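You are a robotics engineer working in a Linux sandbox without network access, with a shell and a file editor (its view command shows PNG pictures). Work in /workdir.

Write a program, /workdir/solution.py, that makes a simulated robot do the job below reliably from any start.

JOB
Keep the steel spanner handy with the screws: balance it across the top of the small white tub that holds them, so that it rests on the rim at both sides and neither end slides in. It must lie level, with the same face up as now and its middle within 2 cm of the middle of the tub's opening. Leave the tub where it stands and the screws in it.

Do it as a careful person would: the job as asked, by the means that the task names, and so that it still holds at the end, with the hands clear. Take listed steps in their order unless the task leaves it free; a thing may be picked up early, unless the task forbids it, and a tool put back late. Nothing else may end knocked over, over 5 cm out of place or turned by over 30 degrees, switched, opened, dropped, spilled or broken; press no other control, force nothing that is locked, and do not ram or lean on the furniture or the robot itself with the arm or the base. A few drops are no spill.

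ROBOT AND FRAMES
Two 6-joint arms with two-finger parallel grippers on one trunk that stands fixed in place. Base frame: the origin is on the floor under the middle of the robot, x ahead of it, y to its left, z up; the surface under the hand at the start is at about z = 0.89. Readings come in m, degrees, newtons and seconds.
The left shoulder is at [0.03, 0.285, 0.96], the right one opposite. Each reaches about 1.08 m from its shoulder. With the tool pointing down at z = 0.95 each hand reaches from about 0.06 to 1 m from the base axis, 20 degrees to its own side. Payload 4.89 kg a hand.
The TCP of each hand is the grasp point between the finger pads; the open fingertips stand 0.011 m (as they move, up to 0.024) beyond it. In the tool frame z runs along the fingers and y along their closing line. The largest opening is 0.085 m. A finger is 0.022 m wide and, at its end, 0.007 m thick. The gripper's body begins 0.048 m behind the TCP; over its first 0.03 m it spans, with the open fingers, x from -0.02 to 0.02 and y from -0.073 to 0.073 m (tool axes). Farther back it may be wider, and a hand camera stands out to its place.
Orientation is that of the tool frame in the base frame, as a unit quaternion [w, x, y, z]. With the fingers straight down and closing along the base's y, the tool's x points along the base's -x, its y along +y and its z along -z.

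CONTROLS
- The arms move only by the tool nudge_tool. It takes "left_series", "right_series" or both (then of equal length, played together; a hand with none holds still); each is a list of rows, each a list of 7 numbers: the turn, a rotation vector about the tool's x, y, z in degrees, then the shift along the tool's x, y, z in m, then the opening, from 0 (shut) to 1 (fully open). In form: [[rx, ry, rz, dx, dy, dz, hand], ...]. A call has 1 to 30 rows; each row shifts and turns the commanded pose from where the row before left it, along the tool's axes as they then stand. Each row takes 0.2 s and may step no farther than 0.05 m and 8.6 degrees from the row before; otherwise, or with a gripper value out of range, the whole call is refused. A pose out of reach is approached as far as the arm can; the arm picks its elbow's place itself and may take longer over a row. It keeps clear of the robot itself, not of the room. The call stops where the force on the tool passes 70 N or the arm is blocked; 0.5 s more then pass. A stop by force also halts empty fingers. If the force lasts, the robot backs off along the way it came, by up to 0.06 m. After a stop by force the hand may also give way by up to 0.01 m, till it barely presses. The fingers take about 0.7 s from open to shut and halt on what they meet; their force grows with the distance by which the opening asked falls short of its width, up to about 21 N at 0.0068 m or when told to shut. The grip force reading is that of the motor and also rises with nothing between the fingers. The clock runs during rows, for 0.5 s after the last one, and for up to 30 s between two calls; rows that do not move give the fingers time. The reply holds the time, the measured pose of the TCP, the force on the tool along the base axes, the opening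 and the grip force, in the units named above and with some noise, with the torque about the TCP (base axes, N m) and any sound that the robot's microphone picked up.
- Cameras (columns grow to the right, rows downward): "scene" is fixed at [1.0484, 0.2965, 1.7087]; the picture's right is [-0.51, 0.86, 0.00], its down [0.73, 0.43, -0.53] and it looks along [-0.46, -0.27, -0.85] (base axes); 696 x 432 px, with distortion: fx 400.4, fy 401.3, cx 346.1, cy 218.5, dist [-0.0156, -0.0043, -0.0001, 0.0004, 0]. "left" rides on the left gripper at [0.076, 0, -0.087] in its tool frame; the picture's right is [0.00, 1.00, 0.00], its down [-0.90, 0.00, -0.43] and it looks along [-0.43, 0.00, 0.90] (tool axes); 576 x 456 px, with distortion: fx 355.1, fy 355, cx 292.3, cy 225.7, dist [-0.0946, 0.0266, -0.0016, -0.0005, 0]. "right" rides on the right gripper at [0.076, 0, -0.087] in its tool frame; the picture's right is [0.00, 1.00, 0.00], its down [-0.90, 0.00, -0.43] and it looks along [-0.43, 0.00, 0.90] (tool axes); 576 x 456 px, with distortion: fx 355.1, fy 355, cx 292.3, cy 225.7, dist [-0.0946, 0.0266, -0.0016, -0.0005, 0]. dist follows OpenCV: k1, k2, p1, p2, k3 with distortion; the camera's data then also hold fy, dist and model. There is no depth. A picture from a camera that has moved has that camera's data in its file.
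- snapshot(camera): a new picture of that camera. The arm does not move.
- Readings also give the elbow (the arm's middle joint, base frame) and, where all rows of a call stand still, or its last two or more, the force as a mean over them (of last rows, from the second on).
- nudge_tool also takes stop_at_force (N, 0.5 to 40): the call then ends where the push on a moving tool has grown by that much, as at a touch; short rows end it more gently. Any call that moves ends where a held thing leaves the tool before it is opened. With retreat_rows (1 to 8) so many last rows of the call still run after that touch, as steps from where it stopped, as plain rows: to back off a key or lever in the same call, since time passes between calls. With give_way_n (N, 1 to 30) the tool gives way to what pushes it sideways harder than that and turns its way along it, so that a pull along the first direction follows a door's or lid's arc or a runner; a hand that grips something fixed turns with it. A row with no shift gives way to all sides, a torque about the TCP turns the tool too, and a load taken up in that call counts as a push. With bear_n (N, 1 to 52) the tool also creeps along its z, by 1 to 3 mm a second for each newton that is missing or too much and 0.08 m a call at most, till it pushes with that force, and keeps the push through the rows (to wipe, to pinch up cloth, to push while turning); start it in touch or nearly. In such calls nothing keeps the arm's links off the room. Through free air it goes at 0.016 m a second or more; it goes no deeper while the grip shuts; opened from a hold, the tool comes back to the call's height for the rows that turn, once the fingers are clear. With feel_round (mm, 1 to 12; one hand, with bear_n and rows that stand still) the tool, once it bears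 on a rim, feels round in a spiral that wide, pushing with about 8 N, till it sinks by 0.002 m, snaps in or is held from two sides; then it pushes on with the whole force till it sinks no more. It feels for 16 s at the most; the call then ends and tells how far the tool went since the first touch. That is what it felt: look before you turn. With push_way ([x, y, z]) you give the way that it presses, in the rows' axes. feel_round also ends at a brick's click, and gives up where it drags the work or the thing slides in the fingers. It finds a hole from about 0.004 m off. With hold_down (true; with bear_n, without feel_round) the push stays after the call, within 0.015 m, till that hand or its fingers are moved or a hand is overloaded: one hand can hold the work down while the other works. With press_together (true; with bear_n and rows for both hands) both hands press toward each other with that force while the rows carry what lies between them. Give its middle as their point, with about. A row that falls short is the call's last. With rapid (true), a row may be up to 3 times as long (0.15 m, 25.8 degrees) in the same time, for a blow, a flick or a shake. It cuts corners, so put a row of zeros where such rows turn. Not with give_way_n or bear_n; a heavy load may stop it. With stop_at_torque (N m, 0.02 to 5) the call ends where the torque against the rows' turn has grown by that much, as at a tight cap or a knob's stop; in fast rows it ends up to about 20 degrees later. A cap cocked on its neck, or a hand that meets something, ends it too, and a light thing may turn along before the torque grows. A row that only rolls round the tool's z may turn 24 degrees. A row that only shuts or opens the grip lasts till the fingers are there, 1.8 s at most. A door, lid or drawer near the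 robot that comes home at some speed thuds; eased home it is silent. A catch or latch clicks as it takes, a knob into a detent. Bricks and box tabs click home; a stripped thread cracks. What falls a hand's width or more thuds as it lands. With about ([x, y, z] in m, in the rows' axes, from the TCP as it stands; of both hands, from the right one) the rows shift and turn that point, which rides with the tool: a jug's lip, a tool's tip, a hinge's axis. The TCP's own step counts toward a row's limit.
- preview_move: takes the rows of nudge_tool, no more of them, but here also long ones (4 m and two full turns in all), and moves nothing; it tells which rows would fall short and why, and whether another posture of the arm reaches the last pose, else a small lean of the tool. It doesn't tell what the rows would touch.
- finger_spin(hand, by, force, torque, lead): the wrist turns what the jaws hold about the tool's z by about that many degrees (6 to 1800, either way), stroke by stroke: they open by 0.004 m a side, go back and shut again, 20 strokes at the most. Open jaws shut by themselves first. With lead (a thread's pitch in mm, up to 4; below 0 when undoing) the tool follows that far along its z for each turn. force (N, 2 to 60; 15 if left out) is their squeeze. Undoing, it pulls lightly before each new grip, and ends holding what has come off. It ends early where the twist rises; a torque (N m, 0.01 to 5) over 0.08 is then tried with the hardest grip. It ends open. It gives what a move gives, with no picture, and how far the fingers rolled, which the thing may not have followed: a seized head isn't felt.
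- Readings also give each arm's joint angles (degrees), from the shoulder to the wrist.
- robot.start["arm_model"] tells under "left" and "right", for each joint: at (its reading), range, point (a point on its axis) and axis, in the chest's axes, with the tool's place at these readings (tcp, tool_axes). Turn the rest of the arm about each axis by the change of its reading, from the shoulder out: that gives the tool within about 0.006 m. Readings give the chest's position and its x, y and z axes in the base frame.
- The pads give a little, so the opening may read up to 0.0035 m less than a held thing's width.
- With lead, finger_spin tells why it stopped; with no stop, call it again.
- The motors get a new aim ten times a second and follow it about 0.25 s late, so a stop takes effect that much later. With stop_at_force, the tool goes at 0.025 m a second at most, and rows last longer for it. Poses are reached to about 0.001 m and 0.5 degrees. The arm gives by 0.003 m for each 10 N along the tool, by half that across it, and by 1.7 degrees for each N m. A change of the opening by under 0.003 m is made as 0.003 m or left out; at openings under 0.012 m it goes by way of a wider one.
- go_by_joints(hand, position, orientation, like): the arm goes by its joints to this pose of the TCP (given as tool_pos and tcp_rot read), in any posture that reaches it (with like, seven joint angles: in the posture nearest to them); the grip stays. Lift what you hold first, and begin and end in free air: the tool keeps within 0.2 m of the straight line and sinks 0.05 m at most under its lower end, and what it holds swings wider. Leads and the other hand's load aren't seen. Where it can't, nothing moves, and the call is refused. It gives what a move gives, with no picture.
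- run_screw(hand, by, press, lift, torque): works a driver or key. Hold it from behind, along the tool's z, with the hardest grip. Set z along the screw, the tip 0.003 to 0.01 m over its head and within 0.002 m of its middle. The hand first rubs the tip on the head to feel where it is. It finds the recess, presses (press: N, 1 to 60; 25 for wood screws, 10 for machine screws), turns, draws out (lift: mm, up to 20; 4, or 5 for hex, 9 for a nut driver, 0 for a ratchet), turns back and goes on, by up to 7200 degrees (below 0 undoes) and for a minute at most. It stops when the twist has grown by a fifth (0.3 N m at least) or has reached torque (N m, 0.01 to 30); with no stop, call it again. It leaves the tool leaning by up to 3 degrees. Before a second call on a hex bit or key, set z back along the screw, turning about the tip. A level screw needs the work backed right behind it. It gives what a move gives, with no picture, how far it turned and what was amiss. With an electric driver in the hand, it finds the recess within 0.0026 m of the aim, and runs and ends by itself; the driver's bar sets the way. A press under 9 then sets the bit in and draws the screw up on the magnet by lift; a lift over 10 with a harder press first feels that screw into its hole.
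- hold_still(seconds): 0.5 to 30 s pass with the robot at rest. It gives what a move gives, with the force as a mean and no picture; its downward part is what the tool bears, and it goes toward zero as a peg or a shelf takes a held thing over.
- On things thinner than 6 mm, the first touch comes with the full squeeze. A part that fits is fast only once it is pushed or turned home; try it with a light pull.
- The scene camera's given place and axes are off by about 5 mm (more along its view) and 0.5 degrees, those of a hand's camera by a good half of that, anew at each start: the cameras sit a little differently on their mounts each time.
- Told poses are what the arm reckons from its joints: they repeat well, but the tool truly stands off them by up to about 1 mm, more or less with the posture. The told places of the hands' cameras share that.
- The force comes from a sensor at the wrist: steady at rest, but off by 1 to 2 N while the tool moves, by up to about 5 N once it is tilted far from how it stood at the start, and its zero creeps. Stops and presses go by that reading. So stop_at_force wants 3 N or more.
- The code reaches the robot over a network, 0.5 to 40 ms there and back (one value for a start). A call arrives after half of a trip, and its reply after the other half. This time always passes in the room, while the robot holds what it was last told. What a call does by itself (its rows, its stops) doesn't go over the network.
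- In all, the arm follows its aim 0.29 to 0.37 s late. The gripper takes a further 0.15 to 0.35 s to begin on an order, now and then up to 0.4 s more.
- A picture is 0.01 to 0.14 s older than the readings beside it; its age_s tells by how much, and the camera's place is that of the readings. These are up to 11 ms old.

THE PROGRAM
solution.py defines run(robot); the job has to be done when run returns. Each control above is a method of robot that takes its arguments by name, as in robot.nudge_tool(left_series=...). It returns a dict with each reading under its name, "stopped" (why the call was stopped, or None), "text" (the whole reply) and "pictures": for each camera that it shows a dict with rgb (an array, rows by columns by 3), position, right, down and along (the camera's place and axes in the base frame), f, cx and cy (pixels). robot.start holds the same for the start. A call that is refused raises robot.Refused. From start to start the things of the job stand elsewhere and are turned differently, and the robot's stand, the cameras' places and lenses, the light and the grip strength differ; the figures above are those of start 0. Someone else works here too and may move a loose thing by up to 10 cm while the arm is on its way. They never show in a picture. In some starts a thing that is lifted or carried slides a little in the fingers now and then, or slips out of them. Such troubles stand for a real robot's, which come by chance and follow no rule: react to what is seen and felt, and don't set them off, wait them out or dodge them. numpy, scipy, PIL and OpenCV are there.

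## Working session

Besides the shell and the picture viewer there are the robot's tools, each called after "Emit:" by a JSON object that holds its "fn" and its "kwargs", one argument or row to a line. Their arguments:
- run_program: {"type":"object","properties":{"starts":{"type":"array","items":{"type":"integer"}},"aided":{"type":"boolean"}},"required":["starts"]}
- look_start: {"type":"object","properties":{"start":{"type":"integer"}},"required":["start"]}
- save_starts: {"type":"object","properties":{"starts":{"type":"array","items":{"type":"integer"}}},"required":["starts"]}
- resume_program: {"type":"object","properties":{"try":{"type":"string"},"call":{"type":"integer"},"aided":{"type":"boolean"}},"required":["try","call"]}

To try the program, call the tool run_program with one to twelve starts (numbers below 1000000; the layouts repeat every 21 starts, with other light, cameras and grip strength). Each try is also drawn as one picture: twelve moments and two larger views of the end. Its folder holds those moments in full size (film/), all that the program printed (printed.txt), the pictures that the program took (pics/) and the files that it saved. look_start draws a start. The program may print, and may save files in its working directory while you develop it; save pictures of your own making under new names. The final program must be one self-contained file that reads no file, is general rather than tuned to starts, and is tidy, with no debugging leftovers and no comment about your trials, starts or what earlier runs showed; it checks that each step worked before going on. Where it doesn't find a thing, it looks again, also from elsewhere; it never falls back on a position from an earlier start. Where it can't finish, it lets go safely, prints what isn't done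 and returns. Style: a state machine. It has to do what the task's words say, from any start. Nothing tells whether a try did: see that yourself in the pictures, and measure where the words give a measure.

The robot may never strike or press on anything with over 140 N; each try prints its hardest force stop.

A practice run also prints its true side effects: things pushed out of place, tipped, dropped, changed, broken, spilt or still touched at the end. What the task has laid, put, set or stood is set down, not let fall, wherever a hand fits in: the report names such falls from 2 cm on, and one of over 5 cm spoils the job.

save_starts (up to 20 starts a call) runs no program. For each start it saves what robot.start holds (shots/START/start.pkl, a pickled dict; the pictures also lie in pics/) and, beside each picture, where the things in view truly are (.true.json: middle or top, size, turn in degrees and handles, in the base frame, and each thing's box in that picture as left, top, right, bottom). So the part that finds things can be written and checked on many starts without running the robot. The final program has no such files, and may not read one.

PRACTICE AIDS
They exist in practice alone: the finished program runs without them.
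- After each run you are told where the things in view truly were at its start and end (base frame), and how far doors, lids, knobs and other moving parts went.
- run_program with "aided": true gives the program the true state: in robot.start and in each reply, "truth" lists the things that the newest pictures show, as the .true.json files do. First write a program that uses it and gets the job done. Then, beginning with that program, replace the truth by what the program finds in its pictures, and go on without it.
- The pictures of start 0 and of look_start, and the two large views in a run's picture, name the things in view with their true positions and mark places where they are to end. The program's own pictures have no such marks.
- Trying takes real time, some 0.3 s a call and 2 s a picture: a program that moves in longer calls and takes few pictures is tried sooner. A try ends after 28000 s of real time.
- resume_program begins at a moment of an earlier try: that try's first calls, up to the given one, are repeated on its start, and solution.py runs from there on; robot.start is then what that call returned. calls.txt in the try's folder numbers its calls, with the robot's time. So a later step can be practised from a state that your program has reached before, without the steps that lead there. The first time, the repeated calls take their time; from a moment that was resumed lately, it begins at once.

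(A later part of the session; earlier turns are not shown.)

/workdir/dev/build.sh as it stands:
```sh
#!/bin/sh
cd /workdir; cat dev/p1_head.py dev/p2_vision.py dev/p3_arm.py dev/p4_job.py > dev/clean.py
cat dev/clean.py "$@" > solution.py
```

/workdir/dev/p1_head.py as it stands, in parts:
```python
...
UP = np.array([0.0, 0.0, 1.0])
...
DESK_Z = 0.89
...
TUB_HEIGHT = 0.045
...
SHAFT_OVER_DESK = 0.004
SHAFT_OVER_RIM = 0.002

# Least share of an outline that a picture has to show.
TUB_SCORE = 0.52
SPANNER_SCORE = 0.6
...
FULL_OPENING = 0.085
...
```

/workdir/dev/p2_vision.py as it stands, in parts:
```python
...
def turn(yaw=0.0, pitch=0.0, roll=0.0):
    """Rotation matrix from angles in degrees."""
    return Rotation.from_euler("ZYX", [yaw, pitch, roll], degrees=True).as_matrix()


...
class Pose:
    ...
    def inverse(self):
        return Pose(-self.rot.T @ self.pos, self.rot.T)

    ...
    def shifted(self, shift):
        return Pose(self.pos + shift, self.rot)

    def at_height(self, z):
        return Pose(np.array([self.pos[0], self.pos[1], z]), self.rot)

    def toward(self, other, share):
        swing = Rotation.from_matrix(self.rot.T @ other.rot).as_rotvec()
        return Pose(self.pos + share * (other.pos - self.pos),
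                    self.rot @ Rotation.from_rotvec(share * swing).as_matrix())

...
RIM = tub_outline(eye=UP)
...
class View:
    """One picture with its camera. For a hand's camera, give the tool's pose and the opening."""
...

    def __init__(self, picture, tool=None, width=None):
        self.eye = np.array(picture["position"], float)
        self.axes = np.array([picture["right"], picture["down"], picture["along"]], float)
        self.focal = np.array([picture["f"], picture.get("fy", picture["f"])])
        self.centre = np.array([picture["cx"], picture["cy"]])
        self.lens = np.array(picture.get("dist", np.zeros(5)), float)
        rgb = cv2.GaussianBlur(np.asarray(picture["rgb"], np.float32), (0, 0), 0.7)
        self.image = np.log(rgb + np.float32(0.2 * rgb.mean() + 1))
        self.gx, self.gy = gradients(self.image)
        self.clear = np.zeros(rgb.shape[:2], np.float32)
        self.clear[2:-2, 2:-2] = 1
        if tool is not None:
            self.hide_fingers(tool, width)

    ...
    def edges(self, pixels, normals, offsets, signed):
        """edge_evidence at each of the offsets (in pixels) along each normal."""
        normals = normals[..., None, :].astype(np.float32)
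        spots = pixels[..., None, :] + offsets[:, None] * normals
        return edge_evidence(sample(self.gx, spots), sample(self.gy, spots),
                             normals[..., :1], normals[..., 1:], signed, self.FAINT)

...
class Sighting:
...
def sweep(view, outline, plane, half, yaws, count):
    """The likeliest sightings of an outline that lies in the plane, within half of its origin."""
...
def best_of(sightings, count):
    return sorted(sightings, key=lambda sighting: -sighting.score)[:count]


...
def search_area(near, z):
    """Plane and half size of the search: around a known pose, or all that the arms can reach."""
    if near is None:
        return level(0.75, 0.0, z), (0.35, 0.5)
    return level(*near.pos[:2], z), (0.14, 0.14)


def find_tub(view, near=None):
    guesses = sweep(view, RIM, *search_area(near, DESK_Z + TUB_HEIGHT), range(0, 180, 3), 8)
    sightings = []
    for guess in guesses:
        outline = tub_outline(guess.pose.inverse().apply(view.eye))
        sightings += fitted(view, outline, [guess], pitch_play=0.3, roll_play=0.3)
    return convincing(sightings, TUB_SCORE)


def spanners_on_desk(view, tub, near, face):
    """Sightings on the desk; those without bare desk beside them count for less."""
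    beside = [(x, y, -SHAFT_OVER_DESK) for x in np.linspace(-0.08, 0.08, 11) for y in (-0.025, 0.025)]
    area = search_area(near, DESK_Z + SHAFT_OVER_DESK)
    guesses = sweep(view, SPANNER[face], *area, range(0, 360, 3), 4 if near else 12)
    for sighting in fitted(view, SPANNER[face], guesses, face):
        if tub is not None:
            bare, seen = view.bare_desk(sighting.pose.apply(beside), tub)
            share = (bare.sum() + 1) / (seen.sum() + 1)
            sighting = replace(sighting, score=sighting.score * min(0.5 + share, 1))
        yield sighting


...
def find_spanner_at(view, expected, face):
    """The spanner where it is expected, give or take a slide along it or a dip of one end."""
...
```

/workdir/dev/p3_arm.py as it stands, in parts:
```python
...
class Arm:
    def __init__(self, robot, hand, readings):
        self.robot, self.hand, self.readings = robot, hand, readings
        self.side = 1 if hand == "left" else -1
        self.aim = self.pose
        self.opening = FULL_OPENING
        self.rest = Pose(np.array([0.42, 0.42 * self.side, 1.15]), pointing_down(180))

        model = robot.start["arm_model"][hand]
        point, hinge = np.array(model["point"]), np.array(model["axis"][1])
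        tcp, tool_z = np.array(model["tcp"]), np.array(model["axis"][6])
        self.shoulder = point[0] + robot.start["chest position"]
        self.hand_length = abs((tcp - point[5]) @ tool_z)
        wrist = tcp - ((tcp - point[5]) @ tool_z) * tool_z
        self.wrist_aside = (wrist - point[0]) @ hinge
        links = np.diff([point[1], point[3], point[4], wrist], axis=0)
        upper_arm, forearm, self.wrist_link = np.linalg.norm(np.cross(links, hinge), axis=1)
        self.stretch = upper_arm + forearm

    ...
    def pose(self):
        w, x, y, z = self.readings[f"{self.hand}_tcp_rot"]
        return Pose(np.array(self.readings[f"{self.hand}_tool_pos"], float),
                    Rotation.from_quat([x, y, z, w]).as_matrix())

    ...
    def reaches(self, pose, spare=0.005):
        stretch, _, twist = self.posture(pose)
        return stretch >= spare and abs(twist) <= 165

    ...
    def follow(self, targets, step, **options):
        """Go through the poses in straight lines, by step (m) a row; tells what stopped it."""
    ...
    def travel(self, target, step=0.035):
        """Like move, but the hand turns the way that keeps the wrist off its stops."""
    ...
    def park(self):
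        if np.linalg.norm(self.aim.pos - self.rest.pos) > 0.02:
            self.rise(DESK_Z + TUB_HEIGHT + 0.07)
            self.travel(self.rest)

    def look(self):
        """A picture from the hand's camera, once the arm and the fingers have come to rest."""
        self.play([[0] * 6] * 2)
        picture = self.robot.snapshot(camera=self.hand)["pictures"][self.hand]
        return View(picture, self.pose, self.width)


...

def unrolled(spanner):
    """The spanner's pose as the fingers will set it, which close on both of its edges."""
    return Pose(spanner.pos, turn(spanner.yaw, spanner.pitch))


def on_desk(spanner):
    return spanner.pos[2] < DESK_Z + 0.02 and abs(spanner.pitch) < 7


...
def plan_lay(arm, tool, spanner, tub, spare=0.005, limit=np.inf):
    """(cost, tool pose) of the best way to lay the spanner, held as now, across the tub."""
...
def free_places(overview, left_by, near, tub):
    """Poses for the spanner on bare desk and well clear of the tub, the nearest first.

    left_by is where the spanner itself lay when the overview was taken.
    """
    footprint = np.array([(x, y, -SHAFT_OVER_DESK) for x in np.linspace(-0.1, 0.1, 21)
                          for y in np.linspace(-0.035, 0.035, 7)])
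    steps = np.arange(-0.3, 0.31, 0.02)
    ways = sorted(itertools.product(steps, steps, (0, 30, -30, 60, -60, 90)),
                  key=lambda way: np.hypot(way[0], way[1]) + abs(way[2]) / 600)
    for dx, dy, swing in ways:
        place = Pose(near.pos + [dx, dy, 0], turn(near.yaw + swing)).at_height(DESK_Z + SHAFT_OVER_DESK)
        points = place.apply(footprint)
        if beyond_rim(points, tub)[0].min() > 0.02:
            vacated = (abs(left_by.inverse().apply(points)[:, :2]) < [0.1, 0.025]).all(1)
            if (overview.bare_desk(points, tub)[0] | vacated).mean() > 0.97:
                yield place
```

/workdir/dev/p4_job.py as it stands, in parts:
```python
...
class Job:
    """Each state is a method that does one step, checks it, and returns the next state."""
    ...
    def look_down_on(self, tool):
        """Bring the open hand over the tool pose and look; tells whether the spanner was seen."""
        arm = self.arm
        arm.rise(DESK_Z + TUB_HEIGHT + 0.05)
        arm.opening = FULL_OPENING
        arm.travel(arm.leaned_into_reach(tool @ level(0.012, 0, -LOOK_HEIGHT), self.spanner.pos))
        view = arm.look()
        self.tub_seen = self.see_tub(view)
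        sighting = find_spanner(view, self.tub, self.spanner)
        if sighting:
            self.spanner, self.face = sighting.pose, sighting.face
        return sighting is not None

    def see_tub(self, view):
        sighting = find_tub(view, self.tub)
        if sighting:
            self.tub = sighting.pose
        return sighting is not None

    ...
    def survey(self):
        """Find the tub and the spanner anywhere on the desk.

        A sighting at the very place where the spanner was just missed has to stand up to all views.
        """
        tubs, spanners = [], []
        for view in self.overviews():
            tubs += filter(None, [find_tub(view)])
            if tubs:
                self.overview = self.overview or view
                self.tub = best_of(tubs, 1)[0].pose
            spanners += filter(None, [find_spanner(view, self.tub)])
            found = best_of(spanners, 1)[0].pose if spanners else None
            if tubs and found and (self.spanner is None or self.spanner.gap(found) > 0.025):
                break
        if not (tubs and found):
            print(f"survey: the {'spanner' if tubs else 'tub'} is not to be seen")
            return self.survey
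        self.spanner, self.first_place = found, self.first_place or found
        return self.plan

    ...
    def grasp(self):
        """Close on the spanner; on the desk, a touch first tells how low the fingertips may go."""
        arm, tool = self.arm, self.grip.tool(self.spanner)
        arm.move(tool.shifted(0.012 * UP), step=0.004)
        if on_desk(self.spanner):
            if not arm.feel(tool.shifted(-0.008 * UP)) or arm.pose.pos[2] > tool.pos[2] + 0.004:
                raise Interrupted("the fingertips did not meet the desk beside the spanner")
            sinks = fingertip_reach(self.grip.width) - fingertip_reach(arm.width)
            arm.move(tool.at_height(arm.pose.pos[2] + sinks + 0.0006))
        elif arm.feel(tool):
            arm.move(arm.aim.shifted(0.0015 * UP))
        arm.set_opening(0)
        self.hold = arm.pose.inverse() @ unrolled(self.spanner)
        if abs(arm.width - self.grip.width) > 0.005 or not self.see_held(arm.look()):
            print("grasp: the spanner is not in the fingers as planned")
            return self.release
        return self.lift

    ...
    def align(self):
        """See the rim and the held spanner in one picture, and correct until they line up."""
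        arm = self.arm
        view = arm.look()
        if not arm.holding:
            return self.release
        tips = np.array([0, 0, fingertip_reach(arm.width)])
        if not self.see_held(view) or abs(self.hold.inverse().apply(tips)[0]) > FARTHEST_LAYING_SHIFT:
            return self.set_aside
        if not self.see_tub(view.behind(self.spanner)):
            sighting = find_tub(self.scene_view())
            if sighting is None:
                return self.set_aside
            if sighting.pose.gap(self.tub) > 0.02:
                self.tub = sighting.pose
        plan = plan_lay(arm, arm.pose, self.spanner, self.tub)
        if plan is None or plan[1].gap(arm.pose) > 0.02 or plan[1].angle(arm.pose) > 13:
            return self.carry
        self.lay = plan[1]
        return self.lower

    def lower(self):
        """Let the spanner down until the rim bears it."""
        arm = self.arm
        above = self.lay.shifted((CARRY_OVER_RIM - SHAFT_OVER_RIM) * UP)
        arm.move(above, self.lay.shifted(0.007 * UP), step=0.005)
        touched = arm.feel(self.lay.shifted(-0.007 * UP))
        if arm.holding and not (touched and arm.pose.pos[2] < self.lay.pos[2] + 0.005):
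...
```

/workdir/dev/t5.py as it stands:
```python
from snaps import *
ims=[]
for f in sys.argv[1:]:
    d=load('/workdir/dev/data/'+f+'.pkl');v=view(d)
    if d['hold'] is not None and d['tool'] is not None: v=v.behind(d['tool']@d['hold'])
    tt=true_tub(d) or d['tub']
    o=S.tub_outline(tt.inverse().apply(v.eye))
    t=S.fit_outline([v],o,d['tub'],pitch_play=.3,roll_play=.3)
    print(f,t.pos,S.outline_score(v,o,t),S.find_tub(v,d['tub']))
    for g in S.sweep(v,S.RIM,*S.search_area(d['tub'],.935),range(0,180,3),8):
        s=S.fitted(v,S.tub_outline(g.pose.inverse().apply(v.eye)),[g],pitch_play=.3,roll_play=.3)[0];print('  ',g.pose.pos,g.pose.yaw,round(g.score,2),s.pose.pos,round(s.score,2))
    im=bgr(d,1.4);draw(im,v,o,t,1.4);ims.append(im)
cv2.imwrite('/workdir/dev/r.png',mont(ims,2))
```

View /workdir/dev/r.png

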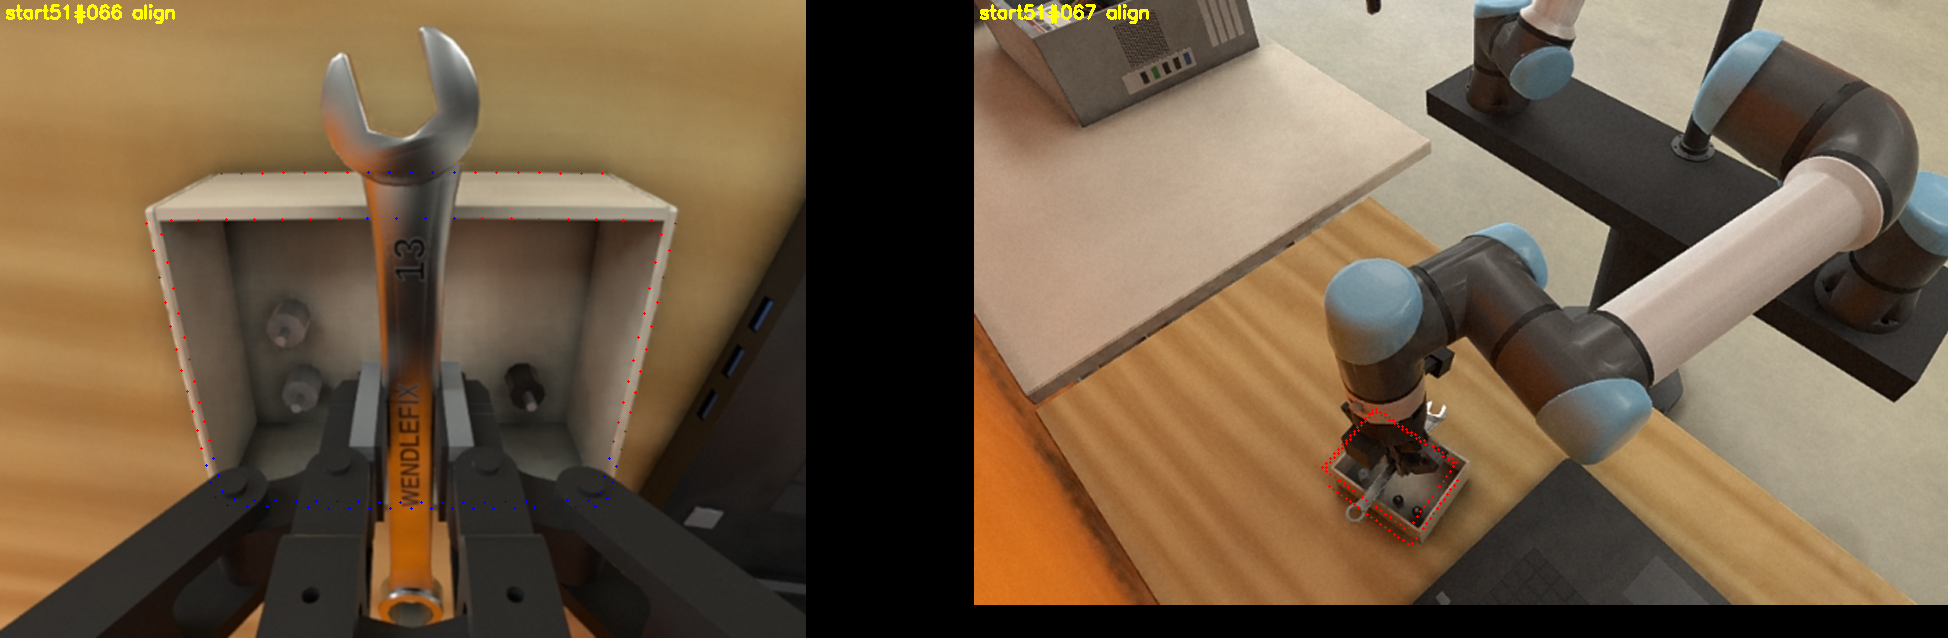

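```bash
cd /workdir; python - <<'EOF'
def edit(p):
    global s,path
    path=p;s=open(p).read()
def save(): open(path,'w').write(s)
def sub(a,b,new):
    global s
    i=s.index(a);j=s.index(b,i);s=s[:i]+new+s[j:]
def rep(a,b):
    global s
    assert a in s,a
    s=s.replace(a,b)
edit('dev/p1_head.py')
rep('''SHAFT_OVER_RIM = 0.002
''','''SHAFT_OVER_RIM = 0.002
RIM_Z = DESK_Z + TUB_HEIGHT
LYING_Z = DESK_Z + SHAFT_OVER_DESK
''')
save()
edit('dev/p2_vision.py')
sub('def find_tub','    sightings = []','''def find_tub(view, near=None):
    guesses = sweep(view, RIM, *search_area(near, RIM_Z), range(0, 180, 3), 8)
    if near is not None:
        guesses.append(Sighting(near, 1.0))
        for z in (RIM_Z - 0.006, RIM_Z + 0.006):
            guesses += sweep(view, RIM, *search_area(near, z), range(0, 180, 3), 3)
''')
rep('search_area(near, DESK_Z + SHAFT_OVER_DESK)','search_area(near, LYING_Z)')
rep('''    def __init__(self, picture, tool=None, width=None):
        self.eye = np.array(picture["position"], float)
''','''    def __init__(self, picture, tool=None, width=None, height_error=0.0):
        self.eye = np.array(picture["position"], float) - height_error * UP
''')
save()
edit('dev/p3_arm.py')
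rep('''        self.opening = FULL_OPENING
        self.rest''','''        self.opening = FULL_OPENING
        self.height_error = 0.0             # by how much its camera sees things too high
        self.rest''')
rep('View(picture, self.pose, self.width)','View(picture, self.pose, self.width, self.height_error)')
rep('DESK_Z + TUB_HEIGHT','RIM_Z');rep('DESK_Z + SHAFT_OVER_DESK','LYING_Z')
sub('def unrolled','def on_desk','''def as_gripped(spanner):
    """The spanner's pose once the fingers have closed on both of its edges."""
    if on_desk(spanner):
        return Pose(spanner.pos, turn(spanner.yaw)).at_height(LYING_Z)
    return Pose(spanner.pos, turn(spanner.yaw, spanner.pitch))


''')
rep('unrolled(','as_gripped(')
save()
edit('dev/p4_job.py')
rep('DESK_Z + TUB_HEIGHT','RIM_Z')
sub('        if sighting:\n            self.spanner, self.face','    def see_tub','''        if sighting is None:
            return False
        self.spanner, self.face = sighting.pose, sighting.face
        self.correct_heights()
        return True

    def correct_heights(self):
        """The known height of the rim or the desk tells how far off the hand's camera sees."""
        if self.tub_seen:
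            error = self.tub.pos[2] - RIM_Z
        else:
            error = self.spanner.pos[2] - LYING_Z if on_desk(self.spanner) else 0.0
        self.arm.height_error += error
        self.tub, self.spanner = self.tub.at_height(RIM_Z), self.spanner.shifted(-error * UP)

''')
rep('self.tub = best_of(tubs, 1)[0].pose','self.tub = best_of(tubs, 1)[0].pose.at_height(RIM_Z)')
rep('''                self.tub = sighting.pose
        plan =''','''                self.tub = sighting.pose.at_height(RIM_Z)
        plan =''')
sub('        self.hold = arm.pose.inverse() @ unrolled','            print("grasp','''        self.spanner = as_gripped(self.spanner)
        self.hold = arm.pose.inverse() @ self.spanner
        if (abs(arm.width - self.grip.width) > 0.005
                or not find_spanner_at(arm.look(), self.spanner, self.face)):
''')
save()
EOF
cat > dev/p9_dev.py <<'EOF'


# ===== development logging =====
import builtins,pickle
_log=open('log.txt','w')
def print(*a): builtins.print(*a,file=_log,flush=True)
def _f(p): return 'None' if p is None else f"[{p.pos[0]:.4f} {p.pos[1]:.4f} {p.pos[2]:.4f}] y{p.yaw:.1f} p{p.pitch:.1f} r{np.degrees(np.arcsin(p.rot[2,1])):.1f}"
def _wrapfind(n):
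    g=globals()[n]
    def w(*a,**k):
        r=g(*a,**k);print('    ',n,'None' if r is None else f'{_f(r.pose)} s={r.score:.2f} face {r.face}');return r
    globals()[n]=w
for _n in ['find_tub','find_spanner','find_spanner_at']: _wrapfind(_n)
class _Spy:
    def __init__(s,r): s.r=r;s.start=r.start;s.Refused=r.Refused;s.n=0;s.trail=[]
    def __getattr__(s,k):
        f=getattr(s.r,k)
        def w(**a):
            s.n+=1;o=f(**a)
            if k=='snapshot':
                c=a['camera'];p=dict(o['pictures'][c]);p['rgb']=cv2.imencode('.png',p['rgb'])[1].tobytes();j=s.job
                _p=lambda q:None if q is None else (q.pos,q.rot)
                arm=[x for x in j.arms if x.hand==c]
                pickle.dump(dict(pic=p,cam=c,state=s.state,tool=_p(arm[0].pose) if arm else None,width=arm[0].width if arm else None,err=arm[0].height_error if arm else 0,tub=_p(j.tub),spanner=_p(j.spanner),hold=_p(j.hold),truth={t['name']:t for t in o.get('truth',[])}),open('snap%03d.pkl'%s.n,'wb'))
                print('    #%d snap'%s.n,a['camera'],[(t['centre'],t['yaw'],t['tilt']) for t in o.get('truth',[]) if t['name'] in('spanner','screw tub')])
            elif k=='nudge_tool':
              for h in('left','right'):
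               if h+'_series' in a:
                print('    #%d'%s.n,h[0],len(a[h+'_series']),'t',o['time'],o[h+'_tool_pos'],'F',o[h+'_ft_force'],'w',o[h+'_grip_width'],o[h+'_gripper_force'],'elb',o[h+'_joint angles'][3],'j7',o[h+'_joint angles'][6],(o['stopped'] or '')[:110])
            return o
        return w
def _wrapstate(n):
    g=getattr(Job,n)
    def w(s):
        s.robot.state=n
        if n in('survey','set_aside','regroup','give_up','lower','grasp','leave','turn_over'): s.robot.trail.append(n[:5])
        print('==',n,s.arm.hand,s.grip if n=='approach' else '',('relay' if s.relay else ''),('hold '+_f(s.hold)) if s.hold else '',('lay '+_f(s.lay)) if n=='lower' else '')
        return g(s)
    w.__name__=n;setattr(Job,n,w)
import inspect as _i
for _n,_g in list(vars(Job).items()):
    if _i.isfunction(_g) and len(_i.signature(_g).parameters)==1 and _n not in('run','scene_view','overviews','park_all','laying_arm','correct_heights'): _wrapstate(_n)
def run(robot):
    spy=_Spy(robot);spy.job=Job(spy);spy.job.run();builtins.print(*spy.trail,spy.job.trouble or '')
EOF
cat > dev/p8_drop.py <<'EOF'


# ===== development: let the spanner fall near the tub's edge =====
_carry=Job.carry
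Job.MOST_VISITS={k:3*v for k,v in Job.MOST_VISITS.items()}
def carry(self):
    if not hasattr(self,'rng'):
        self.rng=np.random.default_rng(int(1e4*abs(self.robot.start['left_tool_pos'][0]))+int(self.robot.start['pictures']['scene']['rgb'].sum())%9973);self.drops=0
    arm=self.arm
    plan=plan_lay(arm,arm.aim,arm.aim@self.hold,self.tub)
    if self.drops>=3 or plan is None: return _carry(self)
    self.drops+=1
    r=self.rng;end=plan[1].shifted(0.012*UP)
    for _ in range(100):
        d=r.uniform(0.03,0.1);a=r.uniform(100,260)
        t=Pose(end.pos+turn(a)@[d,0,0],turn(r.uniform(-45,45))@end.rot)
        if arm.reaches(t): break
    arm.travel(t,step=0.02)
    print('DROP at',_f(self.tub.inverse()@t@self.hold));self.robot.trail.append('DROP')
    arm.opening=0.034
    arm.follow([t.toward(end,min(1,0.015/d))],0.004)
    return self.release
Job.carry=carry
EOF
cat > dev/log.sh <<'EOF'
#!/bin/sh
grep -E '^==|snap|find_|stopped|^[a-zA-Z]' /workdir/runs/$1/log.txt | sed -e 's/the force on the tool changed.*/TOUCH/' -e 's/  */ /g' | cut -c1-230
EOF
cat > dev/slog.sh <<'EOF'
#!/bin/sh
/workdir/dev/log.sh $1 | grep -v -E 'find_tub|TOUCH|^== (judge|plan|release|regroup|descend|grasp|lift|lower|leave|carry|align)' | sed -E -e 's/, \(\[[^)]*\)\]$//' -e 's/find_spanner/fs/' | cut -c1-130 | awk '/snap/{printf "%s",$0;next}{print}'
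EOF
cat > dev/keep.sh <<'EOF'
#!/bin/sh
cd /workdir; for d in runs/$1_*; do n=$(basename $d); mkdir -p dev/data/$n; cp $d/snap*.pkl $d/log.txt dev/data/$n/; done
EOF
chmod +x dev/*.sh; sed -i 's/def view(d): .*/def view(d): return S.View(d["pic"],d["tool"],d["width"],d.get("err",0))/' dev/snaps.py
dev/build.sh dev/p8_drop.py dev/p9_dev.py; cd /tmp && python -c "
import sys;sys.path.insert(0,'/workdir');import solution"; cd /workdir/dev; python t5.py 007_start51/snap066 | head -1
```

```text
007_start51/snap066 [0.84370521 0.13371424 0.92828758] 0.6763958251876631 Sighting(pose=Pose(pos=array([0.84370521, 0.13371424, 0.92828758]), rot=array([[-1.74725283e-01, -9.84612221e-01,  3.13841743e-03],
```

Emit:
{"fn": "run_program", "kwargs": {
  "starts": [54,55,56,57,58,59],
  "aided": true
}}

```text
start 54: the program ran to its end; ended at 1036 s after 911 calls; force stops 0; side effects: none; picture: runs/008_start54/film.png
truly, at the start (base frame, m): spanner middle [0.869, -0.151, 0.894], turned 90.0 degrees; screw tub middle [0.889, 0.068, 0.912], turned -65.0 degrees; thumbscrew middle [0.849, 0.093, 0.902], turned -67.0 degrees; thumbscrew middle [0.872, 0.107, 0.902], turned -62.0 degrees
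truly, at the end (base frame, m): spanner middle [0.851, 0.053, 0.937], turned -126.0 degrees; screw tub middle [0.89, 0.067, 0.912], turned -65.0 degrees
truly, parts that move: first pine bench laptop power button slides from 0 (shut) to 2 (open) mm: -0 at the start, -0 to -0 on the way, -0 at the end; first pine bench laptop lid turns from 0 (shut) to 130 (open) degrees: 108 at the start, 108 to 108 on the way, 108 at the end
surve grasp set_a grasp DROP grasp DROP grasp DROP give_ the step 'plan' kept failing

start 55: the program ran to its end; ended at 160 s after 98 calls; force stops 0; side effects: none; picture: runs/008_start55/film.png
truly, at the start (base frame, m): spanner middle [0.654, 0.015, 0.894], turned 90.0 degrees; screw tub middle [0.759, 0.122, 0.912], turned 72.0 degrees; thumbscrew middle [0.745, 0.082, 0.902], turned 74.0 degrees; thumbscrew middle [0.796, 0.153, 0.902], turned 72.0 degrees; thumbscrew middle [0.79, 0.127, 0.902], turned 71.0 degrees; thumbscrew middle [0.78, 0.1, 0.902], turned 69.0 degrees; thumbscrew middle [0.771, 0.076, 0.902], turned 70.0 degrees
truly, at the end (base frame, m): spanner middle [0.762, 0.123, 0.937], turned 162.0 degrees; screw tub middle [0.76, 0.124, 0.912], turned 72.0 degrees
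truly, parts that move: first pine bench laptop lid turns from 0 (shut) to 130 (open) degrees: 108 at the start, 108 to 108 on the way, 108 at the end; first pine bench laptop power button slides from 0 (shut) to 2 (open) mm: -0 at the start, -0 to -0 on the way, -0 at the end
surve grasp DROP grasp DROP grasp DROP grasp lower leave

start 56: the program ran to its end; ended at 349 s after 240 calls; force stops 0; side effects: none; picture: runs/008_start56/film.png
truly, at the start (base frame, m): spanner middle [0.635, -0.028, 0.894], turned 90.0 degrees; screw tub middle [0.814, 0.008, 0.912], turned -21.0 degrees; laptop middle [0.87, 0.4, 0.899], turned -93.0 degrees; thumbscrew middle [0.775, 0.024, 0.902], turned -18.0 degrees; thumbscrew middle [0.768, -0.002, 0.902], turned -23.0 degrees; first pine bench laptop power button middle [0.956, 0.22, 0.909], slid to -0.0 (shut 0.0, open 0.002); thumbscrew middle [0.791, -0.012, 0.902], turned -23.0 degrees; thumbscrew middle [0.818, -0.023, 0.902], turned -21.0 degrees; thumbscrew middle [0.844, -0.03, 0.902], turned -20.0 degrees; first pine bench laptop lid middle [1.038, 0.391, 1.032], turned to 108.0 degrees (shut 0.0, open 130.0); laptop memory module middle [0.67, 0.65, 0.892], turned 20.0 degrees
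truly, at the end (base frame, m): spanner middle [0.814, 0.007, 0.937], turned 69.0 degrees; screw tub middle [0.816, 0.008, 0.912], turned -21.0 degrees; laptop memory module middle [0.67, 0.65, 0.892], turned 20.0 degrees
truly, parts that move: first pine bench laptop power button slides from 0 (shut) to 2 (open) mm: -0 at the start, -0 to -0 on the way, -0 at the end; first pine bench laptop lid turns from 0 (shut) to 130 (open) degrees: 108 at the start, 108 to 108 on the way, 108 at the end
surve surve grasp DROP grasp DROP grasp DROP grasp grasp grasp grasp grasp grasp grasp set_a grasp lower leave

start 57: the program ran to its end; ended at 189 s after 119 calls; force stops 0; side effects: none; picture: runs/008_start57/film.png
truly, at the start (base frame, m): spanner middle [0.598, -0.224, 0.894], turned 90.0 degrees; screw tub middle [0.784, -0.066, 0.912], turned 19.0 degrees; thumbscrew middle [0.744, -0.079, 0.902], turned 22.0 degrees; thumbscrew middle [0.755, -0.103, 0.902], turned 17.0 degrees; thumbscrew middle [0.779, -0.096, 0.902], turned 17.0 degrees; thumbscrew middle [0.807, -0.087, 0.902], turned 18.0 degrees; first pine bench laptop power button middle [0.906, 0.22, 0.909], slid to -0.0 (shut 0.0, open 0.002); thumbscrew middle [0.832, -0.076, 0.902], turned 19.0 degrees; laptop middle [0.82, 0.4, 0.899], turned -93.0 degrees
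truly, at the end (base frame, m): spanner middle [0.781, -0.068, 0.937], turned 108.0 degrees; screw tub middle [0.781, -0.067, 0.912], turned 17.0 degrees
truly, parts that move: first pine bench laptop power button slides from 0 (shut) to 2 (open) mm: -0 at the start, -0 to -0 on the way, -0 at the end
surve grasp regro grasp DROP grasp DROP grasp DROP grasp lower leave

start 58: the program ran to its end; ended at 1005 s after 916 calls; force stops 0; side effects: none; picture: runs/008_start58/film.png
truly, at the start (base frame, m): spanner middle [0.754, -0.158, 0.894], turned 90.0 degrees; screw tub middle [0.878, -0.047, 0.912], turned -96.0 degrees; first pine bench laptop power button middle [0.906, 0.27, 0.909], slid to -0.0 (shut 0.0, open 0.002); laptop middle [0.82, 0.45, 0.899], turned -93.0 degrees; thumbscrew middle [0.857, -0.005, 0.902], turned -98.0 degrees; thumbscrew middle [0.853, -0.03, 0.902], turned -99.0 degrees; thumbscrew middle [0.883, -0.005, 0.902], turned -93.0 degrees
truly, at the end (base frame, m): spanner middle [0.835, -0.094, 0.937], turned 152.0 degrees; screw tub middle [0.878, -0.047, 0.912], turned -96.0 degrees; laptop memory module middle [0.62, 0.7, 0.892], turned 20.0 degrees
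truly, parts that move: first pine bench laptop power button slides from 0 (shut) to 2 (open) mm: -0 at the start, -0 to -0 on the way, -0 at the end
surve grasp DROP grasp DROP grasp DROP grasp grasp grasp grasp grasp give_ the step 'plan' kept failing

start 59: the program ran to its end; ended at 1172 s after 382 calls; force stops 0; side effects: none; picture: runs/008_start59/film.png
truly, at the start (base frame, m): spanner middle [0.784, -0.26, 0.894], turned 90.0 degrees; screw tub middle [0.838, -0.079, 0.912], turned 166.0 degrees; thumbscrew middle [0.804, -0.044, 0.902], turned 166.0 degrees
truly, at the end (base frame, m): spanner middle [0.784, -0.091, 0.937], turned 69.0 degrees; screw tub middle [0.837, -0.079, 0.912], turned 165.0 degrees; laptop memory module middle [0.67, 0.65, 0.892], turned 20.0 degrees
truly, parts that move: first pine bench laptop power button slides from 0 (shut) to 2 (open) mm: -0 at the start, -0 to -0 on the way, -0 at the end; first pine bench laptop lid turns from 0 (shut) to 130 (open) degrees: 108 at the start, 108 to 108 on the way, 108 at the end
surve surve grasp DROP grasp DROP grasp DROP surve surve surve surve surve surve surve surve surve surve surve surve surve surve surve surve regro give_ the step 'survey' kept failing
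```

```bash
cd /workdir; dev/keep.sh 008; for s in 54 58; do echo "######## $s"; dev/slog.sh 008_start$s | head -62 | tail -48; done
```

```text
######## 54
== inspect left 
 #50 snap left [([0.887, 0.089, 0.937], -132.0, 0) fs [0.8864 0.0857 0.9382] y-132.7 p-0.3 r-0.1 s=0.69 face 1
== approach left Grip(facing=0, lean=8, shift=0) 
 #53 snap left [([0.887, 0.089, 0.937], -132.0, 0) fs [0.8877 0.0869 0.9364] y-132.9 p-0.4 r-0.1 s=0.71 face 1
 #58 snap left [([0.887, 0.089, 0.937], -132.0, 0) fs_at [0.8877 0.0866 0.9369] y-132.9 p-0.0 r-0.1 s=0.80 face 1
 #63 snap left [([0.889, 0.087, 0.937], -132.0, 0) fs_at [0.8892 0.0838 0.9378] y-132.0 p-0.1 r0.0 s=0.79 face 1
DROP at [0.0350 0.0637 0.0138] y114.6 p0.2 r0.1
== inspect left 
 #72 snap left [([0.806, 0.061, 0.925], -125.0, 23) fs [0.8055 0.0573 0.9245] y-126.1 p23.1 r10.4 s=0.84 face 1
== approach left Grip(facing=0, lean=4, shift=0) 
 #75 snap left [([0.806, 0.061, 0.925], -125.0, 23) fs [0.8065 0.0579 0.9260] y-125.6 p20.7 r9.1 s=0.75 face 1
 #80 snap left [([0.806, 0.061, 0.925], -125.0, 23) fs_at [0.8074 0.0594 0.9253] y-125.7 p22.1 r9.0 s=0.85 face 1
 #85 snap left [([0.809, 0.059, 0.925], -124.0, 23) fs_at [0.8097 0.0579 0.9252] y-124.4 p21.4 r0.4 s=0.83 face 1
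DROP at [0.0073 0.0445 0.0140] y118.9 p0.0 r3.0
== inspect left 
 #94 snap left [([0.851, 0.053, 0.937], -126.0, 2) fs [0.8507 0.0499 0.9381] y-126.3 p-0.1 r-0.1 s=0.74 face 1
== approach left Grip(facing=0, lean=0, shift=-0.035) relay 
 #97 snap left [([0.851, 0.053, 0.937], -126.0, 2) fs [0.8513 0.0502 0.9371] y-126.3 p-0.1 r-0.1 s=0.79 face 1
 #102 snap left [([0.851, 0.053, 0.937], -126.0, 2) fs_at None
== inspect left relay 
 #106 snap left [([0.851, 0.053, 0.937], -126.0, 2) fs [0.8511 0.0503 0.9363] y-126.3 p-0.0 r-0.1 s=0.74 face 1
== approach left Grip(facing=0, lean=0, shift=-0.035) relay 
 #109 snap left [([0.851, 0.053, 0.937], -126.0, 2) fs [0.8507 0.0496 0.9374] y-126.3 p-0.2 r-0.1 s=0.78 face 1
 #114 snap left [([0.851, 0.053, 0.937], -126.0, 2) fs_at None
== inspect left relay 
 #118 snap left [([0.851, 0.053, 0.937], -126.0, 2) fs [0.8512 0.0504 0.9368] y-126.2 p-0.2 r-0.2 s=0.72 face 1
== approach left Grip(facing=0, lean=0, shift=-0.035) relay 
 #121 snap left [([0.851, 0.053, 0.937], -126.0, 2) fs [0.8515 0.0502 0.9360] y-126.2 p0.1 r-0.1 s=0.76 face 1
 #126 snap left [([0.851, 0.053, 0.937], -126.0, 2) fs_at None
== inspect left relay 
 #130 snap left [([0.851, 0.053, 0.937], -126.0, 2) fs [0.8517 0.0508 0.9356] y-126.2 p-0.0 r-0.1 s=0.74 face 1
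== approach left Grip(facing=0, lean=0, shift=-0.035) relay 
 #133 snap left [([0.851, 0.053, 0.937], -126.0, 2) fs [0.8514 0.0500 0.9369] y-126.3 p-0.2 r-0.1 s=0.79 face 1
 #138 snap left [([0.851, 0.053, 0.937], -126.0, 2) fs_at None
== inspect left relay 
 #142 snap left [([0.851, 0.053, 0.937], -126.0, 2) fs [0.8510 0.0502 0.9362] y-126.3 p0.0 r-0.1 s=0.74 face 1
== approach left Grip(facing=0, lean=0, shift=-0.035) relay 
 #145 snap left [([0.851, 0.053, 0.937], -126.0, 2) fs [0.8509 0.0502 0.9372] y-126.3 p-0.1 r-0.1 s=0.79 face 1
 #150 snap left [([0.851, 0.053, 0.937], -126.0, 2) fs_at None
== inspect left relay 
 #154 snap left [([0.851, 0.053, 0.937], -126.0, 2) fs [0.8519 0.0508 0.9359] y-126.3 p-0.1 r-0.1 s=0.72 face 1
== approach left Grip(facing=0, lean=4, shift=-0.035) relay 
 #157 snap left [([0.851, 0.053, 0.937], -126.0, 2) fs [0.8511 0.0499 0.9369] y-126.3 p-0.0 r-0.1 s=0.78 face 1
 #162 snap left [([0.851, 0.053, 0.937], -126.0, 2) fs_at None
== inspect left relay 
 #166 snap left [([0.851, 0.053, 0.937], -126.0, 2) fs [0.8510 0.0504 0.9367] y-126.2 p0.0 r-0.1 s=0.75 face 1
== approach left Grip(facing=0, lean=0, shift=-0.035) relay 
 #169 snap left [([0.851, 0.053, 0.937], -126.0, 2) fs [0.8514 0.0497 0.9371] y-126.3 p-0.1 r-0.1 s=0.77 face 1
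######## 58
== inspect right 
 #47 snap right [([0.854, -0.082, 0.938], -148.0, 1) fs [0.8522 -0.0835 0.9376] y-148.7 p0.3 r-0.1 s=0.75 face 1
== approach right Grip(facing=0, lean=4, shift=-0.01) 
 #50 snap right [([0.854, -0.082, 0.938], -148.0, 1) fs [0.8518 -0.0833 0.9383] y-148.6 p0.2 r-0.1 s=0.79 face 1
 #55 snap right [([0.854, -0.082, 0.938], -148.0, 1) fs_at [0.8523 -0.0835 0.9380] y-148.7 p1.0 r-0.1 s=0.87 face 1
 #60 snap right [([0.853, -0.082, 0.938], -148.0, 1) fs_at [0.8517 -0.0834 0.9387] y-148.6 p0.6 r-0.0 s=0.85 face 1
DROP at [-0.0469 0.0311 0.0139] y71.4 p0.1 r-3.0
== inspect right 
 #69 snap right [([0.843, -0.089, 0.938], 157.0, 3) fs [0.8422 -0.0891 0.9388] y156.4 p0.1 r0.1 s=0.78 face 1
== approach right Grip(facing=0, lean=0, shift=0.05) relay 
 #72 snap right [([0.843, -0.089, 0.938], 157.0, 3) fs [0.8433 -0.0887 0.9376] y156.4 p0.6 r0.0 s=0.78 face 1
 #77 snap right [([0.843, -0.089, 0.938], 157.0, 3) fs_at [0.8450 -0.0891 0.9333] y156.7 p-0.3 r-0.0 s=0.84 face 1
grasp: the spanner is not in the fingers as planned
== inspect right relay 
 #86 snap right [([0.843, -0.09, 0.938], 157.0, 3) fs [0.8424 -0.0894 0.9389] y156.3 p0.1 r0.0 s=0.78 face 1
== approach right Grip(facing=0, lean=0, shift=0.05) relay 
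 #89 snap right [([0.843, -0.09, 0.938], 157.0, 3) fs [0.8431 -0.0891 0.9372] y156.4 p0.7 r0.0 s=0.77 face 1
 #94 snap right [([0.843, -0.09, 0.938], 157.0, 3) fs_at [0.8442 -0.0895 0.9334] y156.6 p-0.5 r-0.0 s=0.80 face 1
grasp: the spanner is not in the fingers as planned
== inspect right relay 
 #103 snap right [([0.842, -0.09, 0.938], 156.0, 3) fs [0.8411 -0.0894 0.9384] y155.9 p0.1 r0.1 s=0.78 face 1
== approach right Grip(facing=0, lean=0, shift=0.05) relay 
 #106 snap right [([0.842, -0.09, 0.938], 156.0, 3) fs [0.8411 -0.0893 0.9374] y155.8 p0.7 r0.0 s=0.78 face 1
 #111 snap right [([0.842, -0.09, 0.938], 156.0, 3) fs_at [0.8428 -0.0894 0.9336] y156.2 p-0.8 r-0.0 s=0.81 face 1
grasp: the spanner is not in the fingers as planned
== inspect right relay 
 #120 snap right [([0.84, -0.09, 0.938], 156.0, 3) fs [0.8393 -0.0899 0.9391] y155.8 p0.1 r0.1 s=0.79 face 1
== approach right Grip(facing=0, lean=0, shift=0.05) relay 
 #123 snap right [([0.84, -0.09, 0.938], 156.0, 3) fs [0.8405 -0.0898 0.9372] y155.6 p0.6 r0.0 s=0.77 face 1
 #128 snap right [([0.84, -0.09, 0.938], 156.0, 3) fs_at [0.8414 -0.0904 0.9338] y155.6 p-0.3 r-0.0 s=0.79 face 1
grasp: the spanner is not in the fingers as planned
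== inspect right relay 
 #137 snap right [([0.839, -0.092, 0.938], 155.0, 3) fs [0.8379 -0.0911 0.9385] y154.5 p0.1 r0.0 s=0.79 face 1
== approach right Grip(facing=0, lean=0, shift=-0.035) relay 
 #140 snap right [([0.839, -0.092, 0.938], 155.0, 3) fs [0.8374 -0.0916 0.9391] y154.4 p0.1 r0.1 s=0.81 face 1
 #145 snap right [([0.839, -0.092, 0.938], 155.0, 3) fs_at None
== inspect right relay 
 #149 snap right [([0.839, -0.092, 0.938], 155.0, 3) fs [0.8377 -0.0905 0.9378] y155.0 p-0.1 r0.0 s=0.76 face 1
== approach right Grip(facing=0, lean=0, shift=-0.035) relay 
 #152 snap right [([0.839, -0.092, 0.938], 155.0, 3) fs [0.8374 -0.0914 0.9388] y154.4 p0.2 r0.0 s=0.82 face 1
 #157 snap right [([0.839, -0.092, 0.938], 155.0, 3) fs_at None
== inspect right relay 
 #161 snap right [([0.839, -0.092, 0.938], 155.0, 3) fs [0.8384 -0.0906 0.9370] y154.7 p0.3 r-0.0 s=0.78 face 1
== approach right Grip(facing=0, lean=0, shift=-0.035) relay 
 #164 snap right [([0.839, -0.092, 0.938], 155.0, 3) fs [0.8371 -0.0914 0.9390] y154.4 p0.2 r0.0 s=0.81 face 1
 #169 snap right [([0.839, -0.092, 0.938], 155.0, 3) fs_at None
== inspect right relay 
 #173 snap right [([0.839, -0.092, 0.938], 155.0, 3) fs [0.8386 -0.0906 0.9369] y155.0 p0.3 r0.0 s=0.75 face 1
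```

```bash
cd /workdir; for s in 56 59; do echo "######## $s"; dev/slog.sh 008_start$s | head -44 ; done
```

```text
######## 56
== survey left 
 #1 snap scene [([0.635, -0.028, 0.894], 90.0, 1) fs [0.6333 -0.0331 0.8934] y90.4 p0.0 r-0.0 s=0.73 face 1
== approach left Grip(facing=0, lean=0, shift=0) 
 #5 snap left [([0.635, -0.028, 0.894], 90.0, 1) fs [0.6390 -0.0310 0.8884] y89.2 p-0.1 r-0.0 s=0.81 face 1
 #10 snap left [([0.627, 0.064, 0.894], 90.0, 1) fs_at None
== inspect left 
 #14 snap left [([0.627, 0.064, 0.894], 90.0, 1) fs None
== survey left 
 #15 snap scene [([0.627, 0.064, 0.894], 90.0, 1) fs [0.6248 0.0584 0.8936] y90.0 p0.0 r-0.0 s=0.68 face 1
== approach left Grip(facing=0, lean=0, shift=0) 
 #18 snap left [([0.627, 0.064, 0.894], 90.0, 1) fs [0.6312 0.0595 0.8927] y89.3 p0.0 r-0.0 s=0.81 face 1
 #23 snap left [([0.627, 0.064, 0.894], 90.0, 1) fs_at [0.6315 0.0593 0.8943] y89.1 p0.6 r-0.0 s=0.85 face 1
 #29 snap left [([0.63, 0.064, 0.894], 90.0, 1) fs_at [0.6344 0.0598 0.8950] y89.1 p0.5 r-0.0 s=0.83 face 1
DROP at [0.0579 0.0627 0.0139] y-93.9 p-0.1 r-0.0
== inspect left 
 #38 snap left [([0.73, -0.048, 0.925], 67.0, 21) fs [0.7309 -0.0537 0.9235] y65.8 p-20.3 r1.0 s=0.89 face 1
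== approach left Grip(facing=0, lean=0, shift=0) 
 #41 snap left [([0.73, -0.048, 0.925], 67.0, 21) fs [0.7344 -0.0497 0.9191] y65.5 p-17.0 r-0.3 s=0.76 face 1
 #46 snap left [([0.73, -0.048, 0.925], 67.0, 21) fs_at [0.7323 -0.0521 0.9232] y65.7 p-20.3 r-0.3 s=0.78 face 1
 #51 snap left [([0.733, -0.05, 0.925], 67.0, 21) fs_at [0.7360 -0.0523 0.9251] y65.7 p-20.0 r-0.1 s=0.80 face 1
DROP at [0.0231 0.0378 0.0140] y-77.5 p-0.1 r-0.0
== inspect left 
 #60 snap left [([0.783, -0.017, 0.937], 82.0, 2) fs [0.7863 -0.0203 0.9380] y81.2 p-0.5 r-0.0 s=0.73 face 1
== approach left Grip(facing=0, lean=0, shift=0.01) 
 #63 snap left [([0.783, -0.017, 0.937], 82.0, 2) fs [0.7867 -0.0206 0.9364] y81.2 p-0.6 r-0.0 s=0.75 face 1
 #68 snap left [([0.783, -0.017, 0.937], 82.0, 2) fs_at [0.7868 -0.0204 0.9377] y81.1 p-1.0 r-0.1 s=0.81 face 1
 #73 snap left [([0.786, -0.017, 0.937], 82.0, 2) fs_at [0.7895 -0.0213 0.9382] y80.9 p-1.2 r-0.0 s=0.82 face 1
DROP at [0.0608 -0.0141 0.0139] y-57.5 p0.1 r0.0
== inspect left 
 #82 snap left [([0.766, 0.04, 0.938], 101.0, 3) fs [0.7696 0.0371 0.9379] y100.0 p0.2 r-0.0 s=0.77 face 1
== approach left Grip(facing=0, lean=0, shift=0.05) relay 
 #85 snap left [([0.766, 0.04, 0.938], 101.0, 3) fs [0.7700 0.0378 0.9396] y100.1 p0.3 r0.0 s=0.77 face 1
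 #90 snap left [([0.766, 0.04, 0.938], 101.0, 3) fs_at [0.7702 0.0375 0.9387] y100.1 p0.9 r0.1 s=0.82 face 1
grasp: the spanner is not in the fingers as planned
== inspect left relay 
 #99 snap left [([0.766, 0.04, 0.938], 99.0, 2) fs [0.7707 0.0374 0.9392] y98.3 p0.3 r0.0 s=0.76 face 1
== approach left Grip(facing=0, lean=26, shift=0.01) 
 #102 snap left [([0.766, 0.04, 0.938], 99.0, 2) fs [0.7706 0.0381 0.9423] y98.1 p0.3 r0.0 s=0.81 face 1
== approach left Grip(facing=0, lean=-21, shift=0.01) 
 #105 snap left [([0.766, 0.04, 0.938], 99.0, 2) fs [0.7708 0.0386 0.9360] y98.3 p0.1 r0.1 s=0.76 face 1
== approach left Grip(facing=0, lean=0, shift=0.05) relay 
 #108 snap left [([0.766, 0.04, 0.938], 99.0, 2) fs [0.7704 0.0379 0.9407] y98.1 p0.1 r0.1 s=0.79 face 1
 #113 snap left [([0.766, 0.04, 0.938], 99.0, 2) fs_at [0.7709 0.0375 0.9391] y98.2 p0.6 r0.1 s=0.82 face 1
grasp: the spanner is not in the fingers as planned
######## 59
== survey left 
 #1 snap scene [([0.784, -0.26, 0.894], 90.0, 1) fs [0.7821 -0.2613 0.8937] y89.4 p0.0 r0.0 s=0.76 face 1
== approach right Grip(facing=0, lean=0, shift=0) 
 #5 snap right [([0.784, -0.26, 0.894], 90.0, 1) fs [0.7879 -0.2602 0.8958] y87.8 p-0.1 r0.0 s=0.70 face 1
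 #10 snap right [([0.731, -0.191, 0.894], 90.0, 1) fs_at None
== inspect right 
 #14 snap right [([0.731, -0.191, 0.894], 90.0, 1) fs None
== survey right 
 #15 snap scene [([0.731, -0.191, 0.894], 90.0, 1) fs [0.7285 -0.1916 0.8941] y90.1 p-0.1 r-0.0 s=0.61 face 1
 #17 snap scene [([0.731, -0.191, 0.894], 90.0, 1) fs [0.7293 -0.1919 0.8935] y89.2 p0.1 r-0.0 s=0.72 face 1
== approach right Grip(facing=0, lean=0, shift=0) 
 #20 snap right [([0.731, -0.191, 0.894], 90.0, 1) fs [0.7341 -0.1906 0.8943] y88.9 p0.3 r-0.0 s=0.88 face 1
 #25 snap right [([0.731, -0.191, 0.894], 90.0, 1) fs_at [0.7340 -0.1909 0.8935] y88.7 p1.1 r-0.1 s=0.88 face 1
 #31 snap right [([0.733, -0.191, 0.894], 90.0, 1) fs_at [0.7355 -0.1910 0.8939] y88.6 p0.9 r-0.1 s=0.86 face 1
DROP at [0.0123 0.0418 0.0140] y-59.3 p-0.0 r0.0
== inspect right 
 #40 snap right [([0.814, -0.114, 0.937], 103.0, 3) fs [0.8166 -0.1124 0.9393] y102.5 p-0.4 r-0.0 s=0.80 face 1
== approach right Grip(facing=0, lean=0, shift=0.02) 
 #43 snap right [([0.814, -0.114, 0.937], 103.0, 3) fs [0.8162 -0.1121 0.9376] y102.5 p-0.2 r0.0 s=0.81 face 1
 #48 snap right [([0.814, -0.114, 0.937], 103.0, 3) fs_at [0.8168 -0.1131 0.9368] y102.6 p-0.1 r0.0 s=0.87 face 1
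 #53 snap right [([0.815, -0.114, 0.937], 103.0, 3) fs_at [0.8175 -0.1127 0.9356] y102.5 p-2.9 r-0.0 s=0.79 face 1
DROP at [0.0664 0.0072 0.0139] y-108.3 p0.1 r-0.1
== inspect right 
 #62 snap right [([0.774, -0.068, 0.937], 59.0, 1) fs [0.7765 -0.0682 0.9368] y58.3 p-0.4 r0.0 s=0.78 face 1
== approach right Grip(facing=180, lean=0, shift=0) 
 #65 snap right [([0.774, -0.068, 0.937], 59.0, 1) fs [0.7738 -0.0673 0.9368] y57.7 p0.1 r0.0 s=0.72 face 1
 #70 snap right [([0.774, -0.068, 0.937], 59.0, 1) fs_at [0.7740 -0.0668 0.9397] y57.8 p1.3 r-0.1 s=0.77 face 1
 #75 snap right [([0.772, -0.067, 0.937], 59.0, 2) fs_at [0.7725 -0.0653 0.9398] y57.8 p1.2 r-0.0 s=0.76 face 1
DROP at [0.0456 0.0243 0.0140] y-97.5 p-0.0 r-0.0
== inspect right 
 #84 snap right [([0.784, -0.091, 0.937], 69.0, 0) fs [0.7841 -0.0906 0.9386] y68.3 p0.2 r0.0 s=0.76 face 1
== approach right Grip(facing=0, lean=0, shift=-0.05) relay 
 #87 snap right [([0.784, -0.091, 0.937], 69.0, 0) fs [0.7871 -0.0905 0.9364] y68.5 p-0.0 r-0.0 s=0.61 face 1
 #92 snap right [([0.784, -0.091, 0.937], 69.0, 0) fs_at None
== inspect right relay 
 #96 snap right [([0.784, -0.091, 0.937], 69.0, 0) fs [0.7868 -0.0907 0.9355] y68.5 p-0.4 r0.0 s=0.82 face 1
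== approach right Grip(facing=0, lean=0, shift=-0.05) relay 
 #99 snap right [([0.784, -0.091, 0.937], 69.0, 0) fs [0.7871 -0.0906 0.9364] y68.4 p-0.3 r0.0 s=0.61 face 1
 #104 snap right [([0.784, -0.091, 0.937], 69.0, 0) fs_at None
== inspect right relay 
 #108 snap right [([0.784, -0.091, 0.937], 69.0, 0) fs [0.7868 -0.0908 0.9365] y68.4 p-0.8 r0.0 s=0.83 face 1
== approach right Grip(facing=0, lean=0, shift=-0.05) relay 
 #111 snap right [([0.784, -0.091, 0.937], 69.0, 0) fs [0.7870 -0.0906 0.9363] y68.6 p-0.1 r0.0 s=0.61 face 1
 #116 snap right [([0.784, -0.091, 0.937], 69.0, 0) fs_at None
```

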